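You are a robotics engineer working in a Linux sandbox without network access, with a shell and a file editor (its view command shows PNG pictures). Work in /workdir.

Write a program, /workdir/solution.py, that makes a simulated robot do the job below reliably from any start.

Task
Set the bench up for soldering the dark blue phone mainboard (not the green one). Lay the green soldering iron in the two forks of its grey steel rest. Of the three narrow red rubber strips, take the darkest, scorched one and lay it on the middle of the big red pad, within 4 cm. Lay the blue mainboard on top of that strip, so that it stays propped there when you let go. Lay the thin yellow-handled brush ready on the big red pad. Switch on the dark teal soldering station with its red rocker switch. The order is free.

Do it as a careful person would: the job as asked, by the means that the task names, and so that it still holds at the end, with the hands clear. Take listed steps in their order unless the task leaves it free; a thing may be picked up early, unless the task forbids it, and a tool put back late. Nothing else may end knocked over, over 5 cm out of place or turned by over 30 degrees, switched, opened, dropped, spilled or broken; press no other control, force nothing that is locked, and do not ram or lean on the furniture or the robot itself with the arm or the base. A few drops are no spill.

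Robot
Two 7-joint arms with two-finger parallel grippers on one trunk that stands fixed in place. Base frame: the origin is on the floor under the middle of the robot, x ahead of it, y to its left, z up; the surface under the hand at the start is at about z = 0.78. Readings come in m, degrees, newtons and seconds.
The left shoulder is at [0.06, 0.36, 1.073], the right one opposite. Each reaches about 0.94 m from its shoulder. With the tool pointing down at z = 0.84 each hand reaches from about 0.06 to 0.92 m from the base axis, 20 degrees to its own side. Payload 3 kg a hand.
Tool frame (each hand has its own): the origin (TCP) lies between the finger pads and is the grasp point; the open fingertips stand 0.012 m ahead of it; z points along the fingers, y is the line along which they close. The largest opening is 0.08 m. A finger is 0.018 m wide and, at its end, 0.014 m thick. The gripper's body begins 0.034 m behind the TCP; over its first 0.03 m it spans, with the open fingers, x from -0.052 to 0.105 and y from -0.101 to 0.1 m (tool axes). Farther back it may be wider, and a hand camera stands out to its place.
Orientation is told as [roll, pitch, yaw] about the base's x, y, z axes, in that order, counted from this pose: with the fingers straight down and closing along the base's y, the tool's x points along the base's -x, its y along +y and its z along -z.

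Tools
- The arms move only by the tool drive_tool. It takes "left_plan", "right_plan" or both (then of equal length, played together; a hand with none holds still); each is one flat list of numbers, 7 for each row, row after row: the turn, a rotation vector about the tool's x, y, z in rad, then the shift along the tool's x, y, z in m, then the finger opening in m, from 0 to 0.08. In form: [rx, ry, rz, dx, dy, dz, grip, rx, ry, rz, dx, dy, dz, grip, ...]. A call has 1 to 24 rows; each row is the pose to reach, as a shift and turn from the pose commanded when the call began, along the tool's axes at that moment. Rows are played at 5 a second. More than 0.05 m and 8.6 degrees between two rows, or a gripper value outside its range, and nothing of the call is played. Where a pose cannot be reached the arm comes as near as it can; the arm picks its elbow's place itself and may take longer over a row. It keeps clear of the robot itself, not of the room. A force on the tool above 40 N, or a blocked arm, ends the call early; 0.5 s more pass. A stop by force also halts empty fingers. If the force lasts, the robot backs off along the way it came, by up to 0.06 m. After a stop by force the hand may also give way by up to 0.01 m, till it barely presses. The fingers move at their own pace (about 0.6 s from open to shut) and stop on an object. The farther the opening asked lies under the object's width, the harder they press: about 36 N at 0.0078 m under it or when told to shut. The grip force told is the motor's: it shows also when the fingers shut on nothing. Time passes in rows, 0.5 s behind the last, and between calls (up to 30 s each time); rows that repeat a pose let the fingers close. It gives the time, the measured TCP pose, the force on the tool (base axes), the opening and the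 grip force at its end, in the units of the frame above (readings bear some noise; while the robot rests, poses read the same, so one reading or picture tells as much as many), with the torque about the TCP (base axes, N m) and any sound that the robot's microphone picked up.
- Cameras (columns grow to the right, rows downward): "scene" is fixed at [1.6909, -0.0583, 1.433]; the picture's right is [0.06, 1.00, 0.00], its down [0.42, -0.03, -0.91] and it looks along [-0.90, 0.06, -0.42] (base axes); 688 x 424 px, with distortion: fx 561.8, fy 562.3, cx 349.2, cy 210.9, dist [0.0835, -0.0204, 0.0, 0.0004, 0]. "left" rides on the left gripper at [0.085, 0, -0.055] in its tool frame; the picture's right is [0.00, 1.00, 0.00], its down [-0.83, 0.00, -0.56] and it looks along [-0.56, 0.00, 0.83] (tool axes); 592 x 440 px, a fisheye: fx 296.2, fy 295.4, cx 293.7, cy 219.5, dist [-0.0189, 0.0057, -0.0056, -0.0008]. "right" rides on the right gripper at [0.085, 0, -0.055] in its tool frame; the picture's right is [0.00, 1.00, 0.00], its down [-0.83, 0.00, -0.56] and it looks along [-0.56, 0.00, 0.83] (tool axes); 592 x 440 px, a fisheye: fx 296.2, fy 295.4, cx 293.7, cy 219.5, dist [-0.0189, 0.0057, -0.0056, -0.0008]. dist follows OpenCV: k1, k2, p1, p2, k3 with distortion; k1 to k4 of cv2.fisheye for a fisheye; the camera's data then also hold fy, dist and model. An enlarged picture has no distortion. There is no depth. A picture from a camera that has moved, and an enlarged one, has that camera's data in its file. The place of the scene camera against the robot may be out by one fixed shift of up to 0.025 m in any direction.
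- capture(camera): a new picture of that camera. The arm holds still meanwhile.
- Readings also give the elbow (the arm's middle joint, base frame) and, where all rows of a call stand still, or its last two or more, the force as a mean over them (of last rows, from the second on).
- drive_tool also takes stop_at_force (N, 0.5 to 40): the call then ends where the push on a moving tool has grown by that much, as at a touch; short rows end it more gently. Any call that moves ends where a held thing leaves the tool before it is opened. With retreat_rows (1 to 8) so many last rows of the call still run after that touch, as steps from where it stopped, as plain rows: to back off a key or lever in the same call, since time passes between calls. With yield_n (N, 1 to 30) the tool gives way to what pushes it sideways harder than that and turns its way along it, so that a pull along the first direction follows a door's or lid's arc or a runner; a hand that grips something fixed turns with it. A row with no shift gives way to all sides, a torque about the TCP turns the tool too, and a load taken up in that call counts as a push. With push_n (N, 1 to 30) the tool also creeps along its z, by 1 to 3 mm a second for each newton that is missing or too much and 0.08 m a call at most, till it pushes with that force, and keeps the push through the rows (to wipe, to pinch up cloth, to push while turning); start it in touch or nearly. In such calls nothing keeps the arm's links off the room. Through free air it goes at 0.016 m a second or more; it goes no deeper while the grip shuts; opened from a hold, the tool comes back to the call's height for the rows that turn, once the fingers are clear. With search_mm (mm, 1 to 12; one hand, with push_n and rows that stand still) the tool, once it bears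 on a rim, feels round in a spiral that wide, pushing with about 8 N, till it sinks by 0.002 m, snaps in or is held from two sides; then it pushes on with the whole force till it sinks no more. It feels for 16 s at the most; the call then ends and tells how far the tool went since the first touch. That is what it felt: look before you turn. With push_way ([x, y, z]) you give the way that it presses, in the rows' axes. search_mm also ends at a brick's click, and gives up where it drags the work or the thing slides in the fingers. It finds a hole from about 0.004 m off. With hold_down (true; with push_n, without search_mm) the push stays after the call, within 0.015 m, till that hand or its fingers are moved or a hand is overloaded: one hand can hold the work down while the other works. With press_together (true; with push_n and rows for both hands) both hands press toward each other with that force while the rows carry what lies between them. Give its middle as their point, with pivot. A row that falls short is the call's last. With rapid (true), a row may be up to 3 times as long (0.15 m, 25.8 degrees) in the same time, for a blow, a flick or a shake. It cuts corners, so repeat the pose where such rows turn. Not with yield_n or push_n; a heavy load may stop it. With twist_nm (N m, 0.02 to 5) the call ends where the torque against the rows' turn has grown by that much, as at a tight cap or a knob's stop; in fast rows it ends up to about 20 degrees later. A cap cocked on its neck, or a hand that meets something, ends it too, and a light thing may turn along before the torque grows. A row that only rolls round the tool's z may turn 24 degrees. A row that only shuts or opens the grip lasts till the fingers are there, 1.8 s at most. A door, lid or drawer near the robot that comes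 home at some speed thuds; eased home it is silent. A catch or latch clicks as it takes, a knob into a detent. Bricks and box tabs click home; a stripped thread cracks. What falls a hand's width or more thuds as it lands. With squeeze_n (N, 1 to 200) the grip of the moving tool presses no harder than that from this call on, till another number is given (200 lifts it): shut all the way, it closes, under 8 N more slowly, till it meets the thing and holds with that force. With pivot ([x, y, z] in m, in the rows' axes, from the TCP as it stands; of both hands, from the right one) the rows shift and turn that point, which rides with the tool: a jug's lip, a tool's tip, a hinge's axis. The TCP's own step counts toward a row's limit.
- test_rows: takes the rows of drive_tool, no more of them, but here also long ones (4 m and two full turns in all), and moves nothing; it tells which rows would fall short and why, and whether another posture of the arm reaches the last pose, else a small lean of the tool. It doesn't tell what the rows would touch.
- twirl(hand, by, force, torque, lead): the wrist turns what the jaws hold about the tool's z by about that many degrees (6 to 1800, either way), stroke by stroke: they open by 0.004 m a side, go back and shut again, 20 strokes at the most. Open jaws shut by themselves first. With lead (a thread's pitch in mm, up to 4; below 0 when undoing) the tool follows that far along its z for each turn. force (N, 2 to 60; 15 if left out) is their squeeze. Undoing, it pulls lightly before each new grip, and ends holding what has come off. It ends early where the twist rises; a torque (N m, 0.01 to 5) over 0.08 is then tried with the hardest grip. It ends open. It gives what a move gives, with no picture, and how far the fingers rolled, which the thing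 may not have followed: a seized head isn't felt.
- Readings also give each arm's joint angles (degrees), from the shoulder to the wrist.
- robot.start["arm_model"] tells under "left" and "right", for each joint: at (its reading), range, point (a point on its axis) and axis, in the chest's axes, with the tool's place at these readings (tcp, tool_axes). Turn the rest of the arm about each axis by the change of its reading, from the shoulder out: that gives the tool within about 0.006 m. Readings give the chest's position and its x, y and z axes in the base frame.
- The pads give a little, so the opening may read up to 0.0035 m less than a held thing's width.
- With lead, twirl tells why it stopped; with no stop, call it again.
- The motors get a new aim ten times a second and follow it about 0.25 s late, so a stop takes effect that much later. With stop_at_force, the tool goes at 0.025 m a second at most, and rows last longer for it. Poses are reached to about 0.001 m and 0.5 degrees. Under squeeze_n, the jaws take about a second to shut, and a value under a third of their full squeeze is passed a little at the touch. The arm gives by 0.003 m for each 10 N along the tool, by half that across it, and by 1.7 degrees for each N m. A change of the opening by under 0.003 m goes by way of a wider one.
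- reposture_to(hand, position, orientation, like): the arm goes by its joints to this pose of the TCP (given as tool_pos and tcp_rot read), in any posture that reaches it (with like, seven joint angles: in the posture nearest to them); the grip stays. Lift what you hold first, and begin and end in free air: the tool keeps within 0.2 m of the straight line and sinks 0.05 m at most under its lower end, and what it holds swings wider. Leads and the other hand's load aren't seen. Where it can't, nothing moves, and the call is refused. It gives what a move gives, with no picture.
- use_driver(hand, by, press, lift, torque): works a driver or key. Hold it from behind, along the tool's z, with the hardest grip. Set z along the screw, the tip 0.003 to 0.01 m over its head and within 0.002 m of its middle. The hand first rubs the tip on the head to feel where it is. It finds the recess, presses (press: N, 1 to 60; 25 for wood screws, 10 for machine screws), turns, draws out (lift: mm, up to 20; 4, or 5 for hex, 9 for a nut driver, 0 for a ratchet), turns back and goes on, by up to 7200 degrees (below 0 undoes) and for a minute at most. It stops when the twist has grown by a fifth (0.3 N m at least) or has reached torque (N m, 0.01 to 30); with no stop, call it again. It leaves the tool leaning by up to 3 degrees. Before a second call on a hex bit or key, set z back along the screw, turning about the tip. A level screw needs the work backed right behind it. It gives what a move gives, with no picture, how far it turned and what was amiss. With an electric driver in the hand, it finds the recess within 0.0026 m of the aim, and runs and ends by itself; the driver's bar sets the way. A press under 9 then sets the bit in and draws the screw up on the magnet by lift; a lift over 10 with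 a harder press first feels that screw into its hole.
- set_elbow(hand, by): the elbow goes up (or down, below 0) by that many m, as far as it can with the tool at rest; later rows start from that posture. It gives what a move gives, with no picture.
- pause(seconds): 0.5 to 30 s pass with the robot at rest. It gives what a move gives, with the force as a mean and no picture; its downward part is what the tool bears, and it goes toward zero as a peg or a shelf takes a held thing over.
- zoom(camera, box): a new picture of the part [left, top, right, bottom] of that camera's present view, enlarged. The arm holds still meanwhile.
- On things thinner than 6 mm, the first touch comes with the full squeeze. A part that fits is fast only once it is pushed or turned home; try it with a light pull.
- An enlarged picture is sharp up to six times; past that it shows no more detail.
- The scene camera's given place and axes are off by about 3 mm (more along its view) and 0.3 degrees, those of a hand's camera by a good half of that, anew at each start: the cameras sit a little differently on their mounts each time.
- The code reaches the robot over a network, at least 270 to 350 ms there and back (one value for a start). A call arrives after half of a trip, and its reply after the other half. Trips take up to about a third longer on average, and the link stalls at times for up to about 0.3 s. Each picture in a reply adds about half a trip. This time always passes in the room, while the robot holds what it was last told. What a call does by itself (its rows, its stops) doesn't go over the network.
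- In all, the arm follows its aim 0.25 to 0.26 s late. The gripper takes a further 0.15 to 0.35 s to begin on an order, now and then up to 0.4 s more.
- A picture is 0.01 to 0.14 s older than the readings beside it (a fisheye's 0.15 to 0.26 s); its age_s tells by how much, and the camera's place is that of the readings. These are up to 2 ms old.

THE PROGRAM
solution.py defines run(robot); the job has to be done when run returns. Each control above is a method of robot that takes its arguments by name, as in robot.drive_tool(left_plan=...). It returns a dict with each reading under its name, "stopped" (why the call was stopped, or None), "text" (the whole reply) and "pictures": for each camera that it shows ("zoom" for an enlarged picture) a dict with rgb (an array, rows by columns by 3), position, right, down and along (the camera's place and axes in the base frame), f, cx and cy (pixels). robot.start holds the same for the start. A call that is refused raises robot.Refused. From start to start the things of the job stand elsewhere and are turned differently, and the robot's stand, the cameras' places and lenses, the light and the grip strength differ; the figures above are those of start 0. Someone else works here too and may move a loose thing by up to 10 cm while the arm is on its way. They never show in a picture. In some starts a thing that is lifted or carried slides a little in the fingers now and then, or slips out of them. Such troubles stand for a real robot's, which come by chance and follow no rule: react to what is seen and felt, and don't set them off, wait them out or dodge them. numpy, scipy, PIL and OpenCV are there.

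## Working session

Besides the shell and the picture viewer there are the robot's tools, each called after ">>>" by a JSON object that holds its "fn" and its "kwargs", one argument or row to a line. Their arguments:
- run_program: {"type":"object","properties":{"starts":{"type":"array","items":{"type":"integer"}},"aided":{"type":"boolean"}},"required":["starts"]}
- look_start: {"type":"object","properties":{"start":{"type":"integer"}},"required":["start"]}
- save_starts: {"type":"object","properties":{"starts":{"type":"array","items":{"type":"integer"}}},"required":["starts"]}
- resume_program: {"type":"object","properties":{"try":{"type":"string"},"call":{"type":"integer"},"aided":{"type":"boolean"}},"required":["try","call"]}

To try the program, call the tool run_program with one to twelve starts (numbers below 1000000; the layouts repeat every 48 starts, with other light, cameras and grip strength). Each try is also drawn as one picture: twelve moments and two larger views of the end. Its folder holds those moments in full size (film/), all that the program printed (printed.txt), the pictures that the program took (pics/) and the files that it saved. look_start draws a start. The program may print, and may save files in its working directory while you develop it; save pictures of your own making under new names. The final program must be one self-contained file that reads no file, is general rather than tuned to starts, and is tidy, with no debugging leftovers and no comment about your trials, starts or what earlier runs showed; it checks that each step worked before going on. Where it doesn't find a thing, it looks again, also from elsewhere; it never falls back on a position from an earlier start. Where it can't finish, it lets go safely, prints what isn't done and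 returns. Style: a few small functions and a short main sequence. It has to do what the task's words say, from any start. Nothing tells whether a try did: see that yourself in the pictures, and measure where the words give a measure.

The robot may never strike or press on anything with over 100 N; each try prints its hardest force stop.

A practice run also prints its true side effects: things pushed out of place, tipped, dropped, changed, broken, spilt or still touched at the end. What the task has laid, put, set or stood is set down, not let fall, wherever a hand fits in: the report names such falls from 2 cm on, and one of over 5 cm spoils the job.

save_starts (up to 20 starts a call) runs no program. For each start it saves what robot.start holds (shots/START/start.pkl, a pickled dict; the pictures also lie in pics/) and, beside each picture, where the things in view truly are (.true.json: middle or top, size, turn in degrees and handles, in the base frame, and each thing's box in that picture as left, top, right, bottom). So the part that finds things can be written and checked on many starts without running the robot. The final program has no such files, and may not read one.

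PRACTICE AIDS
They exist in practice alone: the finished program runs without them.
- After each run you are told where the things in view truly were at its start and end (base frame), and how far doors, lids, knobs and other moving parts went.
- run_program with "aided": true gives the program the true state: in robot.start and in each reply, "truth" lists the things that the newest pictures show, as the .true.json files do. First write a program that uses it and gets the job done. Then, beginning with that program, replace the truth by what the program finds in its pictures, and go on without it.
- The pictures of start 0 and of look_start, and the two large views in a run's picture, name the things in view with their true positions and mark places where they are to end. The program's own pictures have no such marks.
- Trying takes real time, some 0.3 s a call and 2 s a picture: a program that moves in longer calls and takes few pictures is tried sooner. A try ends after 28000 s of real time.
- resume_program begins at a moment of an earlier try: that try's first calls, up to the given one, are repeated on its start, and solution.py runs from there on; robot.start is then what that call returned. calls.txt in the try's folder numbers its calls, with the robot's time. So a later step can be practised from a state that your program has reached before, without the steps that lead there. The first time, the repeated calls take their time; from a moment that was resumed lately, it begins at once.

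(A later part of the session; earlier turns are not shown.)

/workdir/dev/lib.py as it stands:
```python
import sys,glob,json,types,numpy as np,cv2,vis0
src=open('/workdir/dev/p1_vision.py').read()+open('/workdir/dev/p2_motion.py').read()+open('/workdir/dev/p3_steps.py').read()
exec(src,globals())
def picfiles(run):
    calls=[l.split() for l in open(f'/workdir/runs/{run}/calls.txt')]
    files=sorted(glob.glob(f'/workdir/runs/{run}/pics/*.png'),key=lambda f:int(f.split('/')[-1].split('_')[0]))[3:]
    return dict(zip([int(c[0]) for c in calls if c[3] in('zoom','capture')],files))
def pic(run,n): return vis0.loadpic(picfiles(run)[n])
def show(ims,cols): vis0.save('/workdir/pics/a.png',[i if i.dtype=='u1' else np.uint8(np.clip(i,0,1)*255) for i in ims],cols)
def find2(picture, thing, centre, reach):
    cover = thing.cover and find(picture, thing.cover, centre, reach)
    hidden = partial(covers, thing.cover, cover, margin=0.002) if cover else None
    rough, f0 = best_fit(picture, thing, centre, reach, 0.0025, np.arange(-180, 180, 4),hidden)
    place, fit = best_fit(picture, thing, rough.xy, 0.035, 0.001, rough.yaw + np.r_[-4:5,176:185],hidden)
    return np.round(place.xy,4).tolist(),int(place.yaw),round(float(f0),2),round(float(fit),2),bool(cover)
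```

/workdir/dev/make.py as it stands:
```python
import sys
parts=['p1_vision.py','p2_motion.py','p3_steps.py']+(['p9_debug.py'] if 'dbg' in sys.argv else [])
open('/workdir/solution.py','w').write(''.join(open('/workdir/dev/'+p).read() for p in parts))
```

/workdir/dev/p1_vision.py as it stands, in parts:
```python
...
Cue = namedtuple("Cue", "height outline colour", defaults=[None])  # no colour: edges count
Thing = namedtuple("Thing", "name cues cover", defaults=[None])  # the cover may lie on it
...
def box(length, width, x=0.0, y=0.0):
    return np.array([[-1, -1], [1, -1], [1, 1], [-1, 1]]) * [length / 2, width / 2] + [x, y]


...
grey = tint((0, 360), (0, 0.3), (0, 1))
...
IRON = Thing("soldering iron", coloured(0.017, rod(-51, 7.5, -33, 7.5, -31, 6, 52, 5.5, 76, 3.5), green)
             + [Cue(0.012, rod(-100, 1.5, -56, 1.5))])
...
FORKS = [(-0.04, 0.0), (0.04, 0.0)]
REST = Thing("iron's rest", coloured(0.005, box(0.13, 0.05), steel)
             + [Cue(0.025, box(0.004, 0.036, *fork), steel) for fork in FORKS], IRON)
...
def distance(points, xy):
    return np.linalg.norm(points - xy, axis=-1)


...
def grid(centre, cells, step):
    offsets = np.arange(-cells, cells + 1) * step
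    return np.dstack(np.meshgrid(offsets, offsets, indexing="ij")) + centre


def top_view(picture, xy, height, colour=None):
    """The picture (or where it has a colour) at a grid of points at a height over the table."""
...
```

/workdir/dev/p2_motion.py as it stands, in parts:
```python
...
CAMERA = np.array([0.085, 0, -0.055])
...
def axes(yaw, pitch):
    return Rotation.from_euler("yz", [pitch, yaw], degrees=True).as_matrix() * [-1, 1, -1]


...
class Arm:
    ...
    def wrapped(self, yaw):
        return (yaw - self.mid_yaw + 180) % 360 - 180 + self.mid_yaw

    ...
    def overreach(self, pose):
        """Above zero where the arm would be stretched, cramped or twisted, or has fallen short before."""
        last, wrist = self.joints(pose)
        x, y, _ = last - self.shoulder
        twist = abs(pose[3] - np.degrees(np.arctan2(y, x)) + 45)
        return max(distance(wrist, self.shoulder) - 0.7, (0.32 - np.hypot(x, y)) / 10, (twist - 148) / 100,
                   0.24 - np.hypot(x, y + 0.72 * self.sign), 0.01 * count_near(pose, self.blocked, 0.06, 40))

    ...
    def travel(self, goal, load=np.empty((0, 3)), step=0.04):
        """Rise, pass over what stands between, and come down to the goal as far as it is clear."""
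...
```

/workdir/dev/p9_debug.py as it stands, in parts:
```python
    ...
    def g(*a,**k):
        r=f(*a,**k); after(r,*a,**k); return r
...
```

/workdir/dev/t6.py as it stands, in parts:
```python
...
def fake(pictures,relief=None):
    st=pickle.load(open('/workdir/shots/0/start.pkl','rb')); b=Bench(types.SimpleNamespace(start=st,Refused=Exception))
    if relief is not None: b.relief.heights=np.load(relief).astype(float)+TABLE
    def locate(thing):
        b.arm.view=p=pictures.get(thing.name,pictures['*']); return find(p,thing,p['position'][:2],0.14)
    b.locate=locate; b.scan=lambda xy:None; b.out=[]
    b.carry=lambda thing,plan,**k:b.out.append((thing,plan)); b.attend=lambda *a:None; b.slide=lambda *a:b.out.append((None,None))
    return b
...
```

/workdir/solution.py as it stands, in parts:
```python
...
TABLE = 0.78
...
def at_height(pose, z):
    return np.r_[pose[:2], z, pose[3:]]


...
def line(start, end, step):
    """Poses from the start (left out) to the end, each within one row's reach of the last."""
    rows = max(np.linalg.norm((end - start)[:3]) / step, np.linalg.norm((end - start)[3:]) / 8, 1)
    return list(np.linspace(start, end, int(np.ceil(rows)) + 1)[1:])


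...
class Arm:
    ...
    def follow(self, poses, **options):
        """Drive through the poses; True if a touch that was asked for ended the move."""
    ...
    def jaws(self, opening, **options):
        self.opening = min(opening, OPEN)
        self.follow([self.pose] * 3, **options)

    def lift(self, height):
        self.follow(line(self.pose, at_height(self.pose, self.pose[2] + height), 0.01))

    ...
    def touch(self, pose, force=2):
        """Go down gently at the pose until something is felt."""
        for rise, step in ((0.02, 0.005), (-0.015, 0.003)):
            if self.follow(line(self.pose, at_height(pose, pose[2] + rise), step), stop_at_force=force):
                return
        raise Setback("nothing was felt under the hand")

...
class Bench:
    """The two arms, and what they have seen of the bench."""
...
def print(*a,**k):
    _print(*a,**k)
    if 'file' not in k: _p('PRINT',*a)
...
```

View /workdir/pics/a.png

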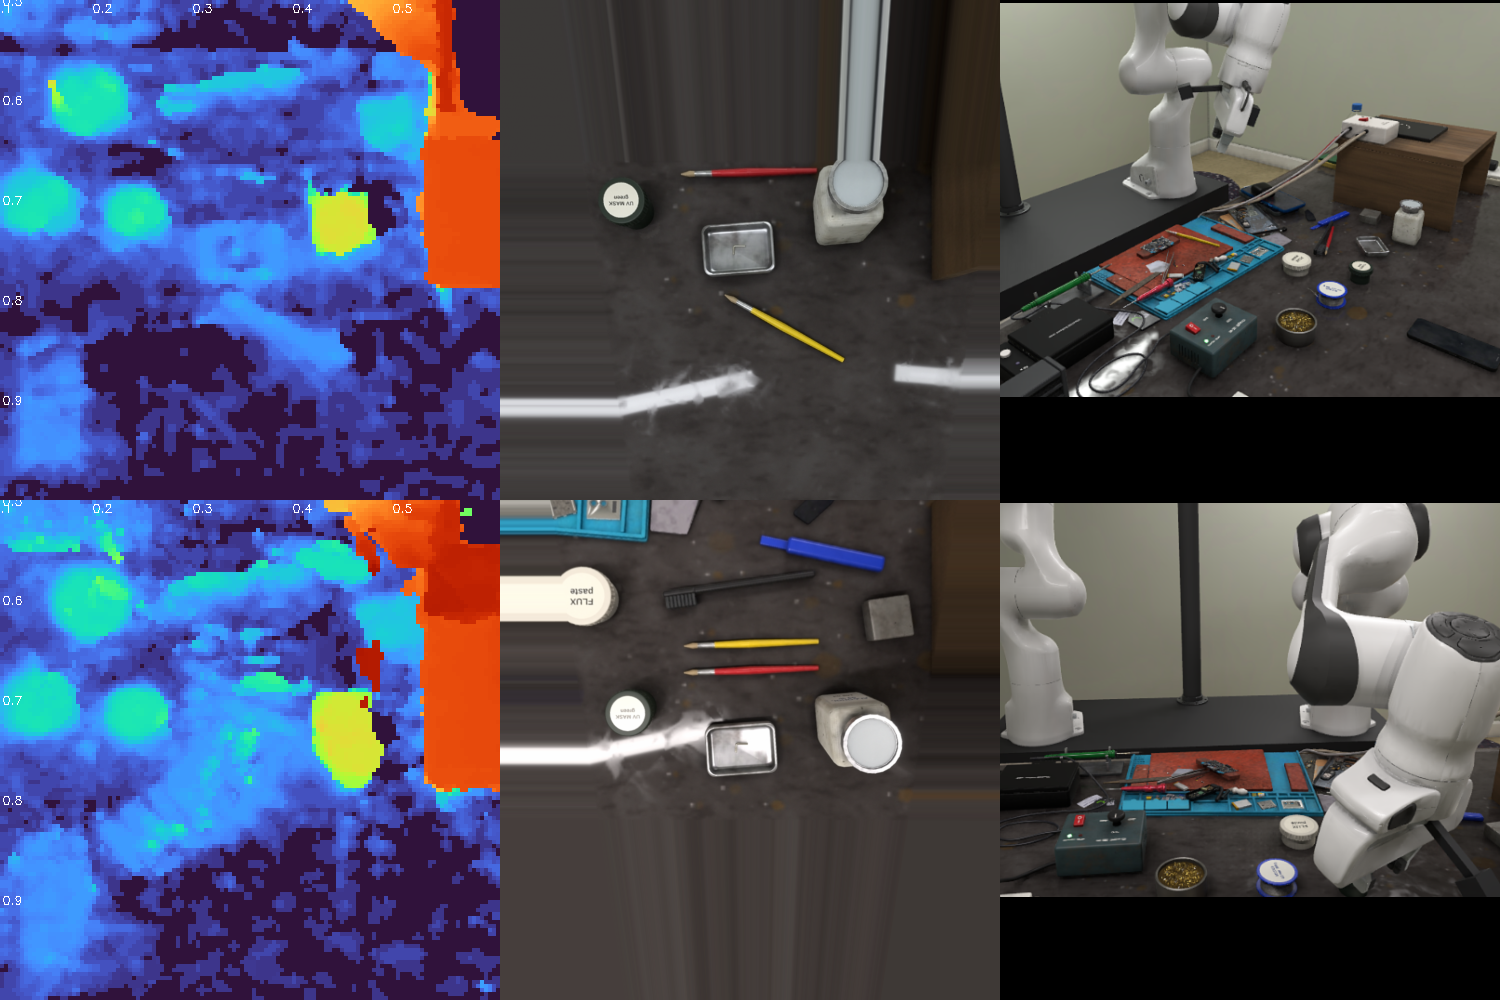

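```bash
cd /workdir && python dev/make.py && cp runs/018_start2/relief.npy dev/rel2.npy && cat >> solution.py <<'E'

def run(robot):
    b=Bench(robot); a=b.arm; a.opening=0
    b.relief.heights=np.load('/workdir/dev/rel2.npy').astype(float)+TABLE if __import__('os').path.exists('/workdir/dev/rel2.npy') else b.relief.heights
    def tell(tag):
        r=robot.capture(camera='scene'); t=[t for t in r['truth'] if t['name']=='yellow flux brush']
        print(tag,np.round(a.pose,3).tolist(),a.width,t and [t[0][k] for k in('centre','yaw','tilt','foot_top_z')],[t['centre'] for t in r['truth'] if t['name'] in('steel screw tray',)])
    tell('gripped')
    a.follow(line(a.pose,at_height(a.pose,0.86),0.02)); tell('up')
    robot.pause(seconds=3); tell('3 s')
    a.follow(line(a.pose,at_height(a.pose,0.92),0.02)); tell('higher')
    a.follow(line(a.pose,a.pose+[-0.1,-0.1,0,0,0],0.02)); tell('moved')
E
```

```text
(no output)
```

>>> {"fn": "resume_program", "kwargs": {
  "try": "018_start2",
  "call": 103,
  "aided": true
}}

```text
start 2: the program ran to its end; ended at 290 s after 9 calls; force stops 0; side effects: screw tray was pushed out of place; mask brush was pushed out of place; flux brush is still touched; picture: runs/019_start2/film.png
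truly, at the start (base frame, m): soldering iron middle [0.321, -0.047, 0.795], turned -101.0 degrees; iron rest top [0.347, -0.205, 0.804], turned -90.0 degrees; scorched rubber block middle [0.409, 0.145, 0.787], turned 0.0 degrees; red soldering pad middle [0.372, 0.02, 0.785], turned -92.0 degrees; blue phone mainboard middle [0.41, 0.094, 0.79], turned 2.0 degrees; yellow flux brush middle [0.828, 0.335, 0.784], turned -119.0 degrees; soldering station switch middle [0.606, -0.168, 0.83], turned to -12.0 degrees (shut -12.0, open 12.0); flux jar lid middle [0.6, 0.14, 0.801], turned -90.0 degrees; charger switch middle [0.54, 0.525, 0.987], turned to -12.0 degrees (shut -12.0, open 12.0); tan supply lead middle [0.415, 0.328, 0.845]; board brush middle [0.591, 0.289, 0.786], turned -82.0 degrees; white supply lead middle [0.401, 0.33, 0.844]; flux jar middle [0.6, 0.14, 0.791], turned -90.0 degrees; beige supply lead middle [0.409, 0.338, 0.84]; solder mask jar lid middle [0.71, 0.185, 0.805], turned -90.0 degrees; broken display piece middle [0.498, 0.225, 0.781], turned 0.0 degrees
truly, at the end (base frame, m): soldering iron middle [0.342, -0.189, 0.811], turned -92.0 degrees; iron rest top [0.347, -0.205, 0.804], turned -90.0 degrees; scorched rubber block middle [0.343, 0.025, 0.792], turned -91.0 degrees; red soldering pad middle [0.372, 0.019, 0.785], turned -92.0 degrees; blue phone mainboard middle [0.34, 0.025, 0.798], turned 89.0 degrees; yellow flux brush middle [0.718, 0.243, 0.912], turned -149.0 degrees; soldering station switch middle [0.606, -0.168, 0.83], turned to -12.0 degrees (shut -12.0, open 12.0); solder mask jar lid middle [0.71, 0.185, 0.805], turned -90.0 degrees; solder mask jar middle [0.71, 0.185, 0.793], turned -90.0 degrees; steel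 screw tray middle [0.68, 0.31, 0.786], turned -48.0 degrees; alcohol dispenser middle [0.72, 0.39, 0.822], turned -85.0 degrees; red mask brush middle [0.596, 0.283, 0.784], turned -69.0 degrees; board brush middle [0.586, 0.288, 0.786], turned -76.0 degrees; solder reel middle [0.69, 0.088, 0.792], turned -170.0 degrees; flux jar lid middle [0.6, 0.14, 0.801], turned -90.0 degrees; flux jar middle [0.6, 0.14, 0.791], turned -90.0 degrees
truly, parts that move: soldering station switch turns from -12 (shut) to 12 (open) degrees: -12 at the start, -12 to -12 on the way, -12 at the end; charger switch turns from -12 (shut) to 12 (open) degrees: -12 at the start, -12 to -12 on the way, -12 at the end; temperature dial turns from 0 (shut) to 240 (open) degrees: 120 at the start, 120 to 120 on the way, 120 at the end; middle mat lid turns from 0 (shut) to 130 (open) degrees: -0 at the start, -0 to -0 on the way, -0 at the end; right mat lid turns from 0 (shut) to 130 (open) degrees: -0 at the start, -0 to -0 on the way, -0 at the end; left mat lid turns from 0 (shut) to 130 (open) degrees: -0 at the start, -0 to -0 on the way, -0 at the end; curing box lid turns from 0 (shut) to 100 (open) degrees: -0 at the start, -0 to -0 on the way, -0 at the end; tweezers arm turns from 0 (shut) to 5 (open) degrees: -0 at the start, -0 to -0 on the way, -0 at the end
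gripped [0.839, 0.357, 0.792, -148.9, 0.1] 0.0054 [[0.817, 0.344, 0.784], -149.0, 0, [0.78, 0.788]] [[0.68, 0.31, 0.786]]
up [0.838, 0.356, 0.86, -148.9, 0.0] 0.0054 [[0.817, 0.343, 0.851], -149.0, 1, [0.847, 0.855]] [[0.68, 0.31, 0.786]]
3 s [0.838, 0.356, 0.86, -148.9, 0.0] 0.0054 [[0.817, 0.343, 0.851], -149.0, 1, [0.847, 0.855]] [[0.68, 0.31, 0.786]]
higher [0.839, 0.356, 0.92, -149.0, 0.1] 0.0054 [[0.818, 0.343, 0.912], -149.0, 0, [0.908, 0.916]] [[0.68, 0.31, 0.786]]
moved [0.739, 0.256, 0.92, -149.0, 0.1] 0.0054 [[0.718, 0.243, 0.912], -149.0, 0, [0.908, 0.916]] [[0.68, 0.31, 0.786]]
```

```bash
cd /workdir && sed -n '88,103p' runs/018_start2/calls.txt | tr '\n' ';'; cd dev; python - <<'E'
from t6 import *
R='018_start2'; pf=picfiles(R); ks=[k for k in pf if 80<k<125]; print(ks)
b=fake({},f'../runs/{R}/relief.npy'); a=b.arm
p=pic(R,98); print(p['position'],p['right'],p['along'])
yaw=np.degrees(np.arctan2(-p['right'][0],p['right'][1])); a.pose=np.r_[p['position']-axes(yaw,20)@CAMERA,a.wrapped(yaw),20]; print(a.pose)
a.opening=0.029
a.follow=lambda poses,**k:[print(np.round(p,3).tolist(),round(a.overreach(p),3)) for p in poses]
a.travel(np.array([0.839,0.355,0.822,-149,0]))
E
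```

```text
88 236.0 s drive_tool;89 237.3 s drive_tool;90 237.6 s capture;91 240.1 s drive_tool;92 240.5 s capture;93 246.3 s drive_tool;94 246.7 s capture;95 249.1 s drive_tool;96 249.5 s capture;97 253.1 s drive_tool;98 253.4 s zoom;99 268.1 s drive_tool;100 269.6 s drive_tool;101 272.1 s drive_tool;102 275.7 s drive_tool;103 277.2 s drive_tool;[85, 87, 90, 92, 94, 96, 98, 112, 114, 116, 123]
[0.8254 0.3352 1.0893] [-9.0e-04 -1.0e+00 -2.5e-03] [-0.2451  0.0027 -0.9695]
[   0.76433726    0.33525496    1.00854519 -180.05156619   20.        ]
[0.764, 0.335, 1.009, -180.052, 20.0] 0.0
[0.779, 0.339, 1.009, -173.841, 16.0] 0.0
[0.794, 0.343, 1.009, -167.631, 12.0] 0.0
[0.809, 0.347, 1.009, -161.421, 8.0] 0.0
[0.824, 0.351, 1.009, -155.21, 4.0] 0.0
[0.831, 0.355, 1.009, -149.0, 0.0] 0.0
[0.833, 0.355, 0.971, -149.0, 0.0] 0.0
[0.834, 0.355, 0.934, -149.0, 0.0] 0.0
[0.836, 0.355, 0.897, -149.0, 0.0] 0.0
[0.837, 0.355, 0.859, -149.0, 0.0] 0.0
[0.839, 0.355, 0.822, -149.0, 0.0] 0.0
[0.839, 0.355, 0.822, -149.0, 0.0] 0.0
[0.839, 0.355, 0.822, -149.0, 0.0] 0.0
[0.839, 0.355, 0.822, -149.0, 0.0] 0.0
```

```bash
cd /workdir && python dev/make.py && cat >> solution.py <<'E'

def run(robot):
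    b=Bench(robot); a=b.arm; a.opening=0.029
    def tell(tag):
        r=robot.capture(camera='left'); T={t['name']:t for t in r['truth']}
        print(tag,np.round(a.pose,3).tolist(),[T.get(n,{}).get('centre') for n in('steel screw tray','red mask brush','yellow flux brush')])
    tell('start')
    for p in ([0.831,0.355,1.009,-149,0],[0.836,0.355,0.897,-149,0],[0.839,0.355,0.822,-149,0]):
        a.follow(line(a.pose,np.array(p),0.04)); tell('at')
    a.touch(np.array([0.839,0.355,0.792,-149,0])); tell('touch')
    a.jaws(0,squeeze_n=7); tell('shut')
    a.jaws(0,squeeze_n=200); tell('squeeze')
    a.lift(0.1); tell('lift')
E
```

```text
(no output)
```

>>> {"fn": "resume_program", "kwargs": {
  "try": "018_start2",
  "call": 97,
  "aided": true
}}

```text
start 2: the program ran to its end; ended at 273 s after 16 calls; force stops 0; side effects: flux brush is still touched; picture: runs/020_start2/film.png
truly, at the start (base frame, m): soldering iron middle [0.321, -0.047, 0.795], turned -101.0 degrees; iron rest top [0.347, -0.205, 0.804], turned -90.0 degrees; scorched rubber block middle [0.409, 0.145, 0.787], turned 0.0 degrees; red soldering pad middle [0.372, 0.02, 0.785], turned -92.0 degrees; blue phone mainboard middle [0.41, 0.094, 0.79], turned 2.0 degrees; yellow flux brush middle [0.828, 0.335, 0.784], turned -119.0 degrees; soldering station switch middle [0.606, -0.168, 0.83], turned to -12.0 degrees (shut -12.0, open 12.0); flux jar lid middle [0.6, 0.14, 0.801], turned -90.0 degrees; charger switch middle [0.54, 0.525, 0.987], turned to -12.0 degrees (shut -12.0, open 12.0); tan supply lead middle [0.415, 0.328, 0.845]; board brush middle [0.591, 0.289, 0.786], turned -82.0 degrees; white supply lead middle [0.401, 0.33, 0.844]; flux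 jar middle [0.6, 0.14, 0.791], turned -90.0 degrees; beige supply lead middle [0.409, 0.338, 0.84]; solder mask jar lid middle [0.71, 0.185, 0.805], turned -90.0 degrees; broken display piece middle [0.498, 0.225, 0.781], turned 0.0 degrees
truly, at the end (base frame, m): soldering iron middle [0.342, -0.189, 0.811], turned -92.0 degrees; iron rest top [0.347, -0.205, 0.804], turned -90.0 degrees; scorched rubber block middle [0.343, 0.025, 0.792], turned -91.0 degrees; red soldering pad middle [0.372, 0.019, 0.785], turned -92.0 degrees; blue phone mainboard middle [0.34, 0.025, 0.798], turned 89.0 degrees; yellow flux brush middle [0.819, 0.343, 0.884], turned -149.0 degrees; soldering station switch middle [0.606, -0.168, 0.83], turned to -12.0 degrees (shut -12.0, open 12.0); alcohol dispenser middle [0.72, 0.39, 0.822], turned -85.0 degrees; steel screw tray middle [0.732, 0.292, 0.786], turned -79.0 degrees; red mask brush middle [0.672, 0.3, 0.784], turned -88.0 degrees; solder mask jar lid middle [0.71, 0.185, 0.805], turned -90.0 degrees; solder mask jar middle [0.71, 0.185, 0.793], turned -90.0 degrees; steel bench block middle [0.62, 0.435, 0.79], turned -82.0 degrees; board brush middle [0.591, 0.289, 0.786], turned -82.0 degrees; small black phone middle [0.9, 0.1, 0.784], turned -90.0 degrees; long blue pry tool middle [0.552, 0.372, 0.784], turned -102.0 degrees
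truly, parts that move: soldering station switch turns from -12 (shut) to 12 (open) degrees: -12 at the start, -12 to -12 on the way, -12 at the end; charger switch turns from -12 (shut) to 12 (open) degrees: -12 at the start, -12 to -12 on the way, -12 at the end; temperature dial turns from 0 (shut) to 240 (open) degrees: 120 at the start, 120 to 120 on the way, 120 at the end; middle mat lid turns from 0 (shut) to 130 (open) degrees: -0 at the start, -0 to -0 on the way, -0 at the end; right mat lid turns from 0 (shut) to 130 (open) degrees: -0 at the start, -0 to -0 on the way, -0 at the end; left mat lid turns from 0 (shut) to 130 (open) degrees: -0 at the start, -0 to -0 on the way, -0 at the end; curing box lid turns from 0 (shut) to 100 (open) degrees: -0 at the start, -0 to -0 on the way, -0 at the end; tweezers arm turns from 0 (shut) to 5 (open) degrees: -0 at the start, -0 to -0 on the way, -0 at the end
start [0.765, 0.336, 1.009, -180.1, 20.1] [[0.75, 0.29, 0.786], [0.672, 0.3, 0.784], [0.828, 0.335, 0.784]]
at [0.831, 0.355, 1.008, -148.8, -0.1] [[0.75, 0.29, 0.786], [0.672, 0.3, 0.784], [0.828, 0.335, 0.784]]
at [0.837, 0.355, 0.897, -149.3, 0.0] [[0.75, 0.29, 0.786], [0.672, 0.3, 0.784], [0.828, 0.335, 0.784]]
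at [0.84, 0.354, 0.823, -149.2, 0.0] [[0.75, 0.29, 0.786], [0.672, 0.3, 0.784], [0.828, 0.335, 0.784]]
touch [0.839, 0.355, 0.792, -149.0, 0.0] [[0.75, 0.29, 0.786], [0.672, 0.3, 0.784], [0.828, 0.335, 0.784]]
shut [0.838, 0.355, 0.792, -149.0, 0.0] [[0.732, 0.292, 0.786], [0.672, 0.3, 0.784], [0.819, 0.343, 0.784]]
squeeze [0.838, 0.355, 0.792, -149.0, 0.0] [[0.732, 0.292, 0.786], [0.672, 0.3, 0.784], [0.819, 0.343, 0.784]]
lift [0.838, 0.355, 0.892, -148.9, 0.0] [[0.732, 0.292, 0.786], [0.672, 0.3, 0.784], [0.819, 0.343, 0.884]]
```

```bash
cd /workdir
python dev/make.py dbg; grep "!!\|CARRY\|SLID" runs/018_start3/log.txt | sed "s/left hand out of reach, approached as far as the arm can//; s/right hand out of reach, approached as far as the arm can//; s/None None//" | cut -c1-235 | head -14; echo; grep "out of reach," runs/018_start4/log.txt | sed "s/left hand out of reach, approached as far as the arm can//" | cut -c1-235; echo; grep "fit iron's rest zoom" runs/01[68]*/log.txt | awk '{e=$0; sub(/.*err \[/,"",e); split(e,a,/[],]/); ok=(a[1]*a[1]+a[2]*a[2]<100)?"T":"F"; print $1,ok,$11,$12}' | sed 's/runs.//; s/.log.txt://; s/err//' | sort | awk '{k=$1" "$2" "$4; v[k]=v[k]" "$3} END{for(k in v) print k":"v[k]}' | sort | cut -c1-110; python -c "
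import pickle; s=pickle.load(open('shots/0/start.pkl','rb')); m=s['arm_model']['left']; print([j['range'] for j in (m['joints'] if 'joints' in m else [v for k,v in m.items() if isinstance(v,dict)])])"
```

```text
  77.2 #29 CARRY left soldering iron 7.60 ((0.02, 0.0), 0, 0, 0, 0, 0.012) [0.314, 0.02, 0.8, -101.0, 0.0] [0.347, -0.125, 0.816, -90.0, 0.0]
 135.8 #52 SLID [0.3615, 0.2431]
 170.9 #66 CARRY right scorched strip 1.87 ((-0.024, 0.0), 0, 0, 0, 0, 0.027) [0.338, 0.245, 0.8, -2.0, 0.0] [0.344, 0.132, 0.804, -92.0, 0.0]
 179.1 #67 !! [0.3383, 0.2451, 0.9223] [0.0, 0.2, -1.8] 0.0374  [('', 'row 17 (row 17: the arm would meet the other arm; short by 0.02 m and 0.0 degrees)')] [-58.4, -70.9, 98.4, 94.3, 71.4, 80.9, 32.0]
 190.9 #73 CARRY right blue mainboard 1.99 ((0.004, 0.0), 0, 0, 0, 0, 0.044) [0.395, 0.204, 0.8, 91.0, 0.0] [0.324, 0.18, 0.8, 88.0, 0.0]
 226.5 #89 CARRY right blue mainboard 1.89 ((0.004, 0.0), 0, 0, 0, 0, 0.044) [0.321, 0.18, 0.8, 89.0, 0.0] [0.324, 0.18, 0.8, 88.0, 0.0]
 265.9 #104 CARRY right blue mainboard 1.89 ((0.004, 0.0), 0, 0, 0, 0, 0.044) [0.321, 0.179, 0.8, 89.0, 0.0] [0.324, 0.18, 0.8, 88.0, 0.0]
 304.7 #119 CARRY right blue mainboard 1.89 ((0.004, 0.0), 0, 0, 0, 0, 0.044) [0.321, 0.18, 0.8, 89.0, 0.0] [0.324, 0.18, 0.8, 88.0, 0.0]
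 342.6 #134 CARRY right blue mainboard 1.89 ((0.004, 0.0), 0, 0, 0, 0, 0.044) [0.322, 0.18, 0.8, 90.0, 0.0] [0.324, 0.18, 0.8, 88.0, 0.0]
 380.3 #149 CARRY right blue mainboard 1.89 ((0.004, 0.0), 0, 0, 0, 0, 0.044) [0.322, 0.18, 0.8, 89.0, 0.0] [0.324, 0.18, 0.8, 88.0, 0.0]
 463.6 #181 CARRY left yellow brush 6.54 ((0.048, 0.0), 0, -12, 30, 0, 0.007) [0.865, 0.494, 0.794, -21.0, -12.0] [0.398, 0.178, 0.802, 48.0, -12.0]
 529.5 #201 !! [0.6429, -0.0295, 1.0089] [0.0, 17.3, 38.7] 0.0  [('', 'row 3 (row 3: joint 1 at its end (1 is at the shoulder); short by 0.009 m and 7.0 degrees)')] [163.8, -72.1, -93.3, 74.2, -54.7, 89.8, 96.7]
 571.9 #215 !! [0.3023, 0.248, 1.0092] [0.1, 1.0, -87.7] 0.0  [('', 'row 13 (row 13: joint 7 at its end (1 is at the shoulder); short by 0.007 m and 5.0 degrees)')] [-53.5, -78.3, 81.7, 93.9, 78.4, 96.8, 118.7]
 575.2 #217 !! [0.2847, 0.2034, 1.0324] [0.1, 1.0, -87.7] 0.0  [('', "row 3 (row 3: the arm would meet the robot's body; short by 0.016 m and 0.0 degrees)")] [-46.3, -77.0, 77.9, 103.8, 75.2, 97.8, 115.1]

 149.6 #58 !! [0.0607, -0.1227, 1.0979] [-0.1, 20.0, -178.5] 0.0798 None None [('', 'row 15 (row 15: the arm would meet the other arm; short by 0.006 m and 2.0 degrees)')] [73.1, -11.6, 22.4, 127.4, -16.8, 66.7, -76.3]
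 571.5 #242 !! [0.6629, 0.3272, 0.8556] [0.0, -11.6, 90.3] 0.0418 None None [('', 'row 1 (row 1: joint 1, 7 at its end (1 is at the shoulder); short by 0.032 m and 1.0 degrees)')] [163.2, -30.0, -156.9, 113.0, -33.4, 45.0, 119.0]

016_start0 T M: 0.67 0.67 0.80
016_start1 T M: 0.63 0.65 0.80
016_start11 F M: 0.61 0.67 0.67 0.67 0.67 0.67 0.67 0.68
016_start11 T M: 0.52 0.83
016_start13 T M: 0.56 0.57 0.78
016_start3 F : 0.33 0.34 0.39 0.39 0.41 0.41 0.41 0.43 0.43 0.44 0.44 0.44 0.45 0.45 0.46
016_start3 F M: 0.34 0.37 0.43 0.44 0.47 0.48
016_start3 T M: 0.46 0.49 0.52 0.52 0.83
016_start31271.0 T : M
016_start31282.3 F : M
016_start31295.1 F : [-141.5,
016_start31313.0 F : [215.5,
016_start31326.0 F : [315.0,
016_start31346.5 F : [298.0,
016_start31358.6 F : [150.5,
016_start31375.0 F : M
016_start31385.6 F : M
016_start31397.5 F : [298.5,
016_start31418.5 F : M
016_start31431.7 F : [247.5,
016_start31448.6 T : M
016_start31460.5 F : [-144.0,
016_start31473.2 F : [-140.5,
016_start31493.4 F : [215.5,
016_start31505.7 F : [315.5,
016_start31526.0 F : [296.5,
016_start31543.3 F : M
016_start31554.5 F : M
016_start31566.7 F : [298.5,
016_start31587.9 F : M
016_start31600.8 F : [247.5,
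016_start31618.1 T : M
016_start31630.2 F : [-144.0,
016_start31641.8 F : [-141.0,
016_start31660.3 F : [216.0,
016_start31673.3 F : [314.5,
016_start31693.5 F : [297.5,
016_start31709.5 F : M
016_start31719.8 F : M
016_start31732.5 F : [298.0,
016_start31753.3 F : M
016_start31766.0 F : [247.5,
016_start31786.2 F : M
016_start31798.7 F : [-144.0,
016_start31810.5 F : [-141.0,
016_start31829.7 F : [215.5,
016_start31843.4 F : [315.0,
016_start31864.1 F : [296.5,
016_start31880.9 F : M
016_start31891.2 F : M
016_start31903.9 F : [298.0,
016_start31925.0 F : M
016_start31938.2 F : [249.5,
016_start5 T M: 0.65 0.65 0.82
018_start10 T M: 0.63 0.65 0.82
018_start11 F M: 0.54 0.56 0.61 0.67
018_start11 T M: 0.82
018_start15 T M: 0.52 0.52 0.82
018_start2 T M: 0.68 0.70 0.81
018_start3 T M: 0.51 0.52 0.83
018_start4 T M: 0.50 0.54 0.56 0.77 0.77
018_start41745.4 T : M
018_start6 F : 0.23 0.23 0.31 0.32 0.33 0.34 0.35 0.36 0.37 0.37 0.38 0.43 0.43 0.43 0.44 0.44 0.45 0.45 0.45 
018_start6 F M: 0.33 0.33 0.40 0.41 0.46 0.54
018_start6 T M: 0.83
018_start9 T M: 0.60 0.61 0.83
[]
```

```bash
cd /workdir && python - <<'E'
import pickle,numpy as np
s=pickle.load(open('shots/0/start.pkl','rb'))
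for side in('left','right'):
    m=s['arm_model'][side]
    J=[v for v in m.values() if isinstance(v,list) and isinstance(v[0],dict)]
    for j in (J[0] if J else []): print(side,j['at'],j['range'],np.round(j['axis'],2))
E
cd dev; python - <<'E'
from lib import *
import pickle
ims=[]
for R in ('018_start6','018_start11','018_start4','018_start15','018_start2','016_start3'):
    T=pickle.load(open(f'../runs/{R}/truths.pkl','rb')); pf=picfiles(R); got=[]
    for k,t in T.items():
        if 'iron rest' in t and 'zoom' in pf.get(k,''):
            p=pic(R,k); c=np.array(t['iron rest']['centre'][:2])
            if distance(p['position'][:2],c)<0.05: got.append((k,p,c,t.get('soldering iron',{}).get('centre',[0,0,0])[2]))
    for k,p,c,z in [got[0]]+[g for g in got if g[3]>0.805][:1]:
        v=top_view(p,grid(c,250,0.0005),0.005)[0][150:350]; ims.append(np.clip(v*1.4,0,1)); print(R,k,z,find2(p,REST,c,0.12),np.round(c,3))
show(ims,2)
E
```

```text
Traceback (most recent call last):
  File "<stdin>", line 8, in <module>
KeyError: 'centre'
```

View /workdir/pics/a.png

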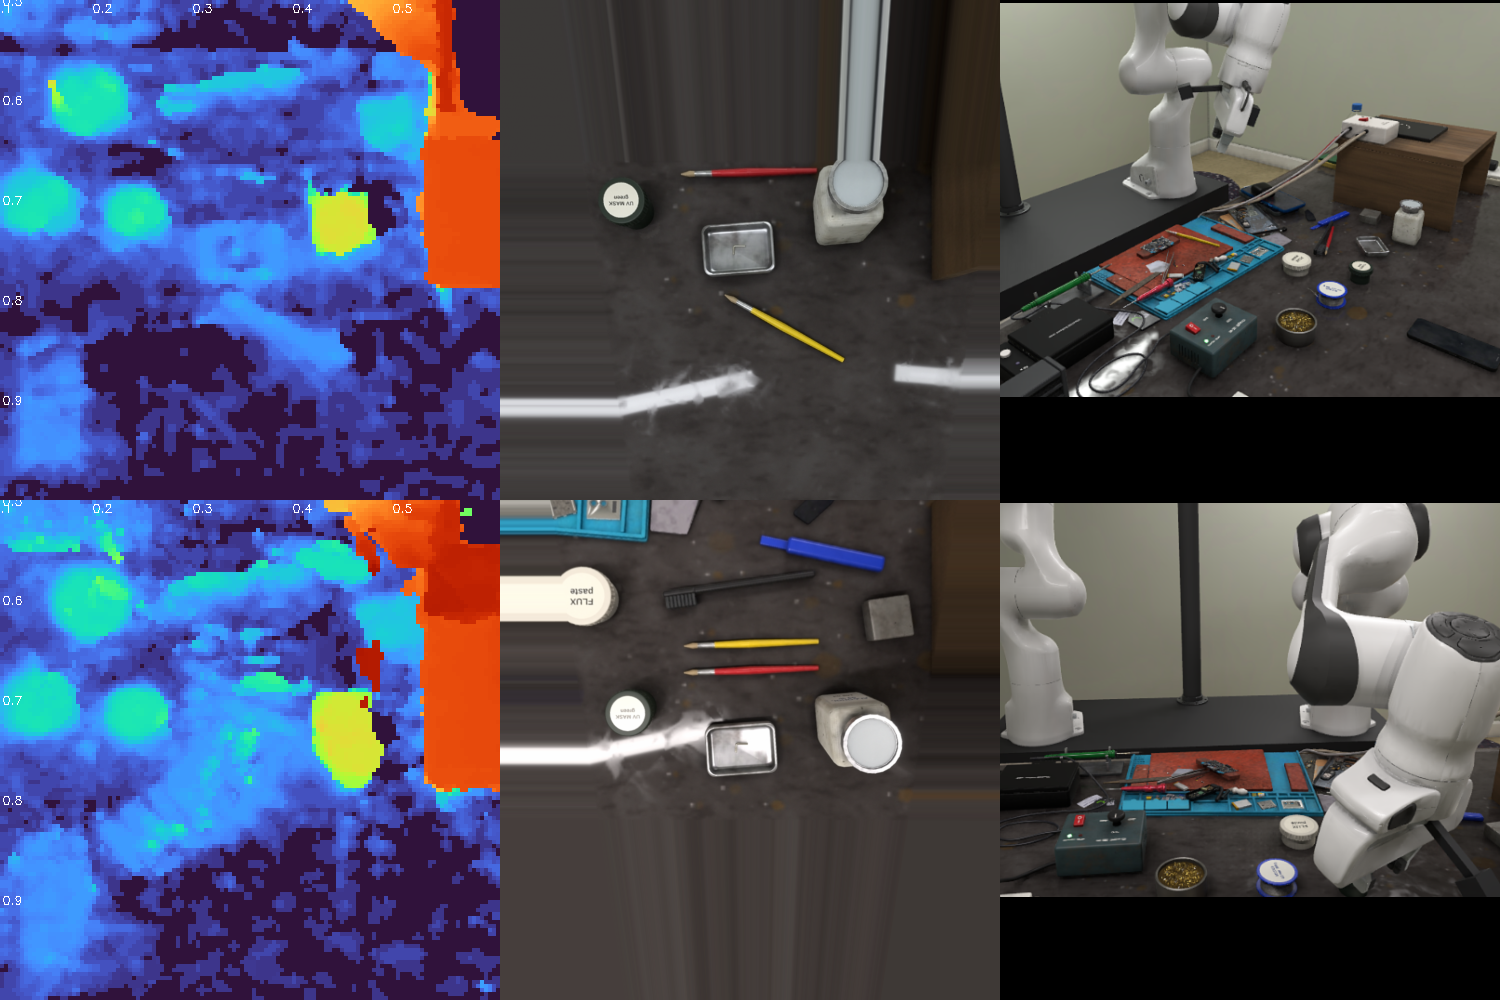

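```bash
cd /workdir && python - <<'E'
import pickle,numpy as np
s=pickle.load(open('shots/0/start.pkl','rb'))
for side in('left','right'):
    m=s['arm_model'][side]; print(side,str(m)[:520])
E
cd dev; cat > t17.py <<'E'
from lib import *
import pickle
def rest_pics(R):
    T=pickle.load(open(f'../runs/{R}/truths.pkl','rb')); pf=picfiles(R); got=[]
    for k,t in T.items():
        if 'iron rest' in t and 'zoom' in pf.get(k,''):
            p=pic(R,k); r=t['iron rest']; c=np.array(r.get('centre',r.get('top'))[:2])
            if distance(p['position'][:2],c)<0.05: got.append((k,p,c,t.get('soldering iron',{}).get('centre',[0,0,0])[2]))
    return got
if __name__=='__main__':
  ims=[]
  for R in ('018_start6','018_start11','018_start4','018_start15','018_start2'):
    got=rest_pics(R)
    for k,p,c,z in [got[0]]+[g for g in got if g[3]>0.805][:1]:
        v=top_view(p,grid(c,250,0.0005),0.005)[0][150:350]; ims.append(np.clip(v*1.4,0,1)); print(R,k,z,find2(p,REST,c,0.12),np.round(c,3))
  show(ims,2)
E
python t17.py
```

```text
left {'at': [12.49, -3.59, 4.92, 120.05, 0.34, 63.54, 17.25], 'range': [[-164.0, 164.0], [-99.0, 99.0], [-164.0, 164.0], [6.0, 174.0], [-164.0, 164.0], [-33.0, 179.0], [-209.0, 119.0]], 'point': [[0.06, 0.36, 0.0], [0.06, 0.36, 0.0], [0.0407, 0.3643, 0.3154], [0.1192, 0.3396, 0.3205], [0.4825, 0.2263, 0.2232], [0.4825, 0.2263, 0.2232], [0.5665, 0.2002, 0.1162]], 'axis': [[0.0, 0.0, -1.0], [0.2163, 0.9763, 0.0], [0.0612, -0.0135, -0.998], [0.2991, 0.9542, 0.0054], [-0.8549, 0.2655, 0.4457], [0.2966, 0.955, 0.0], [0.0001,
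right {'at': [-0.63, -11.1, 4.5, 122.05, 0.93, 69.02, 3.45], 'range': [[-164.0, 164.0], [-99.0, 99.0], [-164.0, 164.0], [6.0, 174.0], [-164.0, 164.0], [-33.0, 179.0], [-209.0, 119.0]], 'point': [[0.06, -0.36, 0.0], [0.06, -0.36, 0.0], [-0.0008, -0.3593, 0.3101], [0.0799, -0.3537, 0.3259], [0.4672, -0.3291, 0.2654], [0.4672, -0.3291, 0.2654], [0.5551, -0.3237, 0.1584]], 'axis': [[0.0, 0.0, 1.0], [0.011, 0.9999, 0.0], [-0.1925, 0.0021, 0.9813], [-0.066, 0.9977, -0.0151], [0.932, 0.0562, -0.3581], [-0.0602, 0.9982, 0.0001],
018_start6 27 0.795 ([0.347, -0.2085], -90, 0.61, 0.85, True) [ 0.347 -0.205]
018_start6 43 0.811 ([0.234, -0.2765], -90, 0.52, 0.54, True) [ 0.347 -0.205]
018_start11 27 0.795 ([0.297, -0.206], -90, 0.62, 0.81, True) [ 0.297 -0.205]
018_start11 43 0.811 ([0.221, -0.2735], -90, 0.65, 0.67, True) [ 0.297 -0.205]
018_start4 27 0.795 ([0.3485, -0.205], -90, 0.61, 0.78, True) [ 0.347 -0.205]
018_start4 55 0.811 ([0.347, -0.2055], -91, 0.42, 0.51, True) [ 0.347 -0.205]
018_start15 27 0.795 ([0.346, -0.205], -90, 0.62, 0.81, True) [ 0.347 -0.205]
018_start15 43 0.811 ([0.3475, -0.207], -91, 0.45, 0.52, True) [ 0.347 -0.206]
018_start2 27 0.795 ([0.3455, -0.205], -90, 0.62, 0.8, True) [ 0.347 -0.205]
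018_start2 43 0.811 ([0.347, -0.205], -89, 0.54, 0.69, True) [ 0.347 -0.205]
```

View /workdir/pics/a.png

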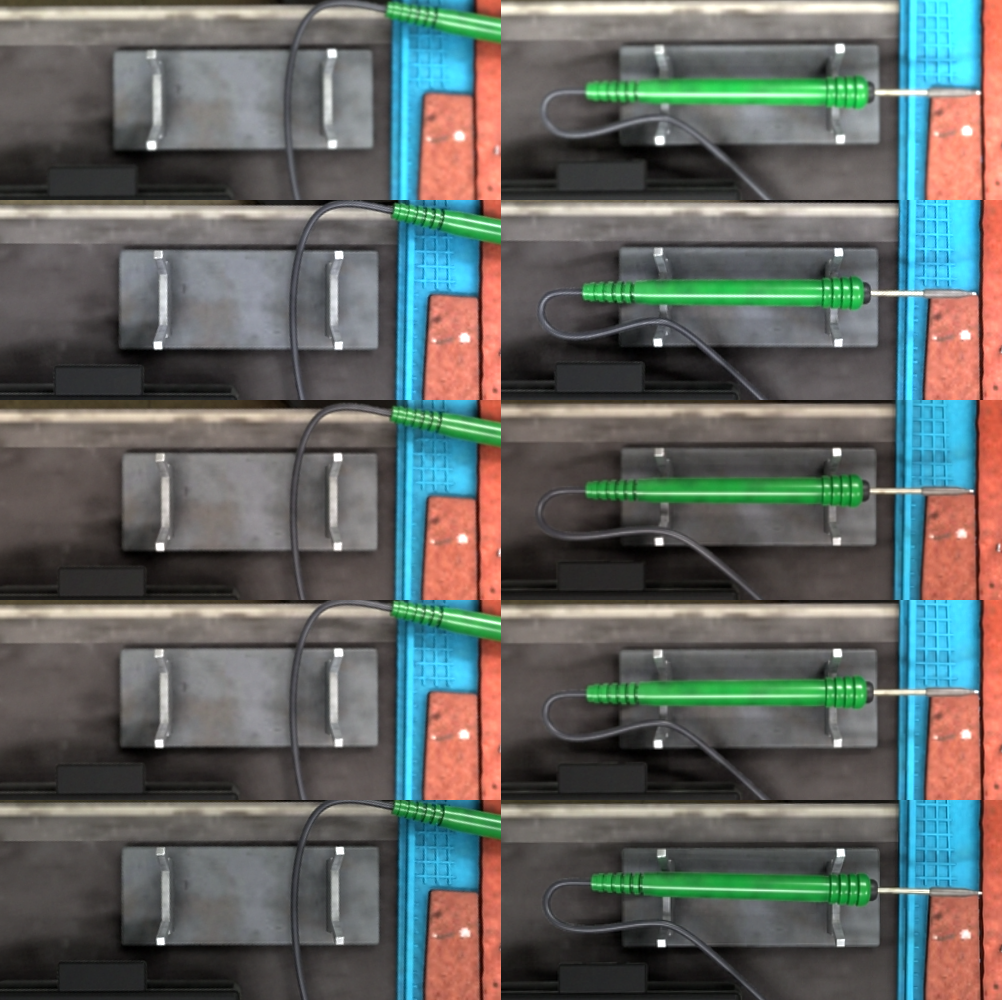

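```bash
cd /workdir && python - <<'E'
import pickle,numpy as np
s=pickle.load(open('shots/0/start.pkl','rb'))
for side in('left','right'): print(side,np.round(s['arm_model'][side]['axis'],2).tolist())
E
```

```text
left [[0.0, 0.0, -1.0], [0.22, 0.98, 0.0], [0.06, -0.01, -1.0], [0.3, 0.95, 0.01], [-0.85, 0.27, 0.45], [0.3, 0.96, 0.0], [0.0, 0.0, 1.0]]
right [[0.0, 0.0, 1.0], [0.01, 1.0, 0.0], [-0.19, 0.0, 0.98], [-0.07, 1.0, -0.02], [0.93, 0.06, -0.36], [-0.06, 1.0, 0.0], [-0.0, 0.0, -1.0]]
```

```bash
cd /workdir && grep -v "  fit\|  plan" runs/018_start4/log.txt | sed 's/; the commanded pose is now the measured one//; s/stopped in row//; s/None .*//' | grep -v "jaws 0\.\|PRINT" | awk '$1>800' | grep -A4 "CARRY.*\(board\|strip\)" | cut -c1-150 | grep -v "^--" | head -32; grep -B4 "left the tool" runs/018_start6/log.txt | grep -v "fit\|PRINT" | cut -c1-150
cd dev; cat > t18.py <<'E'
from t17 import *
import os
def gleam(rgb):
    light=np.log(rgb.mean(axis=2)+0.03)
    return grey(rgb)*np.clip((light-cv2.GaussianBlur(light,None,SIG))/K,0,1)
TIPS=[(x,y) for x in(-0.04,0.04) for y in(-0.0205,0.0205)]
if not os.path.exists('rest.pkl'):
    D=[]
    for R in [f'018_start{s}' for s in(6,11,4,15,2,3,9,10)]+[f'016_start{s}' for s in(0,1,3,5,11,13)]:
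        got=rest_pics(R); sel=[got[0]]+[g for g in got if g[3]>0.805][:2]
        D+=[(R,k,p,c,'in' if z>0.805 else 'out') for k,p,c,z in sel]
        k=[k for k in picfiles(R)][2]; D.append((R,k,pic(R,k),got[0][2],'wide'))
    pickle.dump(D,open('rest.pkl','wb'))
D=pickle.load(open('rest.pkl','rb'))
def ev(th):
    out={}
    for R,k,p,c,kind in D:
        ctr=p['position'][:2] if kind=='wide' else c+[0.01,0.01]; reach=0.28 if kind=='wide' else 0.12
        xy,yaw,f0,f,_=find2(p,th,ctr,reach); ok=distance(np.array(xy),c)<0.008
        out.setdefault(kind,[]).append(f if ok else -f)
        if kind!='wide' and k<50:
            xy,yaw,f0,f,_=find2(p,th._replace(cover=None),c+[-0.09,-0.05] if kind=='in' else c+[0.07,0.09],0.03); out.setdefault('false',[]).append(f)
    for k,v in out.items(): print(' ',k,sorted(v)[-6:] if k=='false' else sorted(v)[:9])
for SIG,K,size in ((10,0.6,0.004),):
    base=[Cue(0.005,box(0.13,0.05))]; tips=[Cue(0.034,box(size,size,*t),gleam) for t in TIPS]
    print('tips'); ev(Thing('r',base*2+tips))
    print('tips+forks'); ev(Thing('r',base*2+tips+[Cue(0.025,box(0.004,0.036,*f),steel) for f in FORKS],IRON))
E
time python t18.py
```

```text
1033.9 #424 CARRY left scorched strip 4.09 ((-0.016, 0.0), 0, 0, 0, 0, 0.027) [0.347, 0.146, 0.8, -2.0, 0.0] [0.402, 0.045, 0.804, -142.0, 0.0]
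1046.5 #428 touch [0.345, 0.145, 0.8001, -2.0, 0.0] off [-1.8, -0.6, 0.1]
1048.0 #429 jaws 0 0.0268
1049.4 #430 jaws 0 0.0253
1059.1 #434 touch [0.4014, 0.044, 0.8086, -141.9, -0.2] off [-0.3, -0.7, 4.6]
1066.6 #439 CARRY left blue mainboard 3.88 ((0.0, 0.003), 90, 0, 0, 0, 0.063) [0.318, 0.073, 0.8, -180.0, 0.0] [0.388, 0.042, 0.808, -232.0, 0.0]
1079.0 #442 touch [0.3179, 0.0719, 0.8004, -179.8, -0.1] off [-0.4, -0.9, 0.4]
1080.4 #443 jaws 0 0.0627
1081.9 #444 jaws 0 0.0608
1084.5 #445 !! [0.3713, 0.0486, 0.8286] [0.0, -0.2, 140.1] 0.0264  9 (left hand): the held thing left the tool 
1098.9 #453 CARRY left blue mainboard 3.65 ((0.0, 0.003), 90, 0, 0, 0, 0.063) [0.327, 0.07, 0.8, -184.0, 0.0] [0.385, 0.04, 0.808, -232.0, 0.0]
1108.6 #456 touch [0.3271, 0.0699, 0.8003, -184.0, 0.0] off [0.3, 0.1, 0.3]
1110.0 #457 jaws 0 0.0615
1111.5 #458 jaws 0 0.0613
1113.5 #459 !! [0.3483, 0.0592, 0.827] [-0.2, -0.5, 158.5] 0.0423  6 (left hand): the held thing left the tool 
1126.6 #467 CARRY left blue mainboard 3.60 ((0.0, 0.009), 90, 0, 0, 0, 0.063) [0.343, 0.071, 0.8, -207.0, 0.0] [0.382, 0.044, 0.808, -232.0, 0.0]
1136.1 #470 touch [0.3437, 0.071, 0.8, -206.9, 0.0] off [0.9, 0.2, 0.0]
1138.6 #471 jaws 0 0.0622
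1140.0 #472 jaws 0 0.0618
1141.8 #473 !! [0.356, 0.0628, 0.8271] [-0.4, 0.1, 144.9] 0.0411  5 (left hand): the held thing left the tool 
1155.2 #481 CARRY left blue mainboard 3.64 ((0.0, 0.009), 90, 0, 0, 0, 0.063) [0.352, 0.071, 0.8, -212.0, 0.0] [0.382, 0.044, 0.808, -232.0, 0.0]
1165.0 #484 touch [0.351, 0.0706, 0.8003, -211.9, -0.1] off [-0.9, -0.5, 0.3]
1166.5 #485 jaws 0 0.062
1167.9 #486 jaws 0 0.0619
1174.1 #489 touch [0.3833, 0.0447, 0.8101, -232.0, 0.3] off [1.6, 0.3, 2.1]
 304.1 #104 CARRY left blue mainboard 3.19 ((0.0, 0.009), 270, 0, 0, 0, 0.063) [0.37, 0.113, 0.8, -97.0, 0.0] [0.317, -0.049, 0.8, 8.0, 0.0]
 318.6 #107 touch [0.369, 0.1112, 0.8003, -97.2, 0.0] off [-1.1, -2.2, 0.3]
 320.0 #108 jaws 0 0.0619
 321.4 #109 jaws 0 0.061
 326.0 #110 !! [0.3188, -0.0494, 0.8313] [0.1, -0.1, 7.9] 0.0472 stopped in row 19 (left hand): the held thing left the tool; the commanded pose is no
tips
  out [0.65, 0.65, 0.66, 0.66, 0.66, 0.66, 0.67, 0.68, 0.69]
  false [0.22, 0.23, 0.23, 0.25, 0.26, 0.29]
  in [-0.4, 0.63, 0.63, 0.64, 0.64, 0.65, 0.66, 0.66, 0.66]
  wide [0.53, 0.54, 0.59, 0.6, 0.6, 0.61, 0.61, 0.62, 0.63]
tips+forks
  out [0.67, 0.68, 0.68, 0.68, 0.68, 0.69, 0.69, 0.69, 0.7]
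  false [0.25, 0.26, 0.27, 0.27, 0.28, 0.36]
  in [0.55, 0.55, 0.55, 0.56, 0.57, 0.57, 0.57, 0.57, 0.58]
  wide [0.51, 0.54, 0.56, 0.57, 0.59, 0.59, 0.6, 0.62, 0.62]
real	5m2.590s
user	5m0.647s
sys	0m2.692s
```

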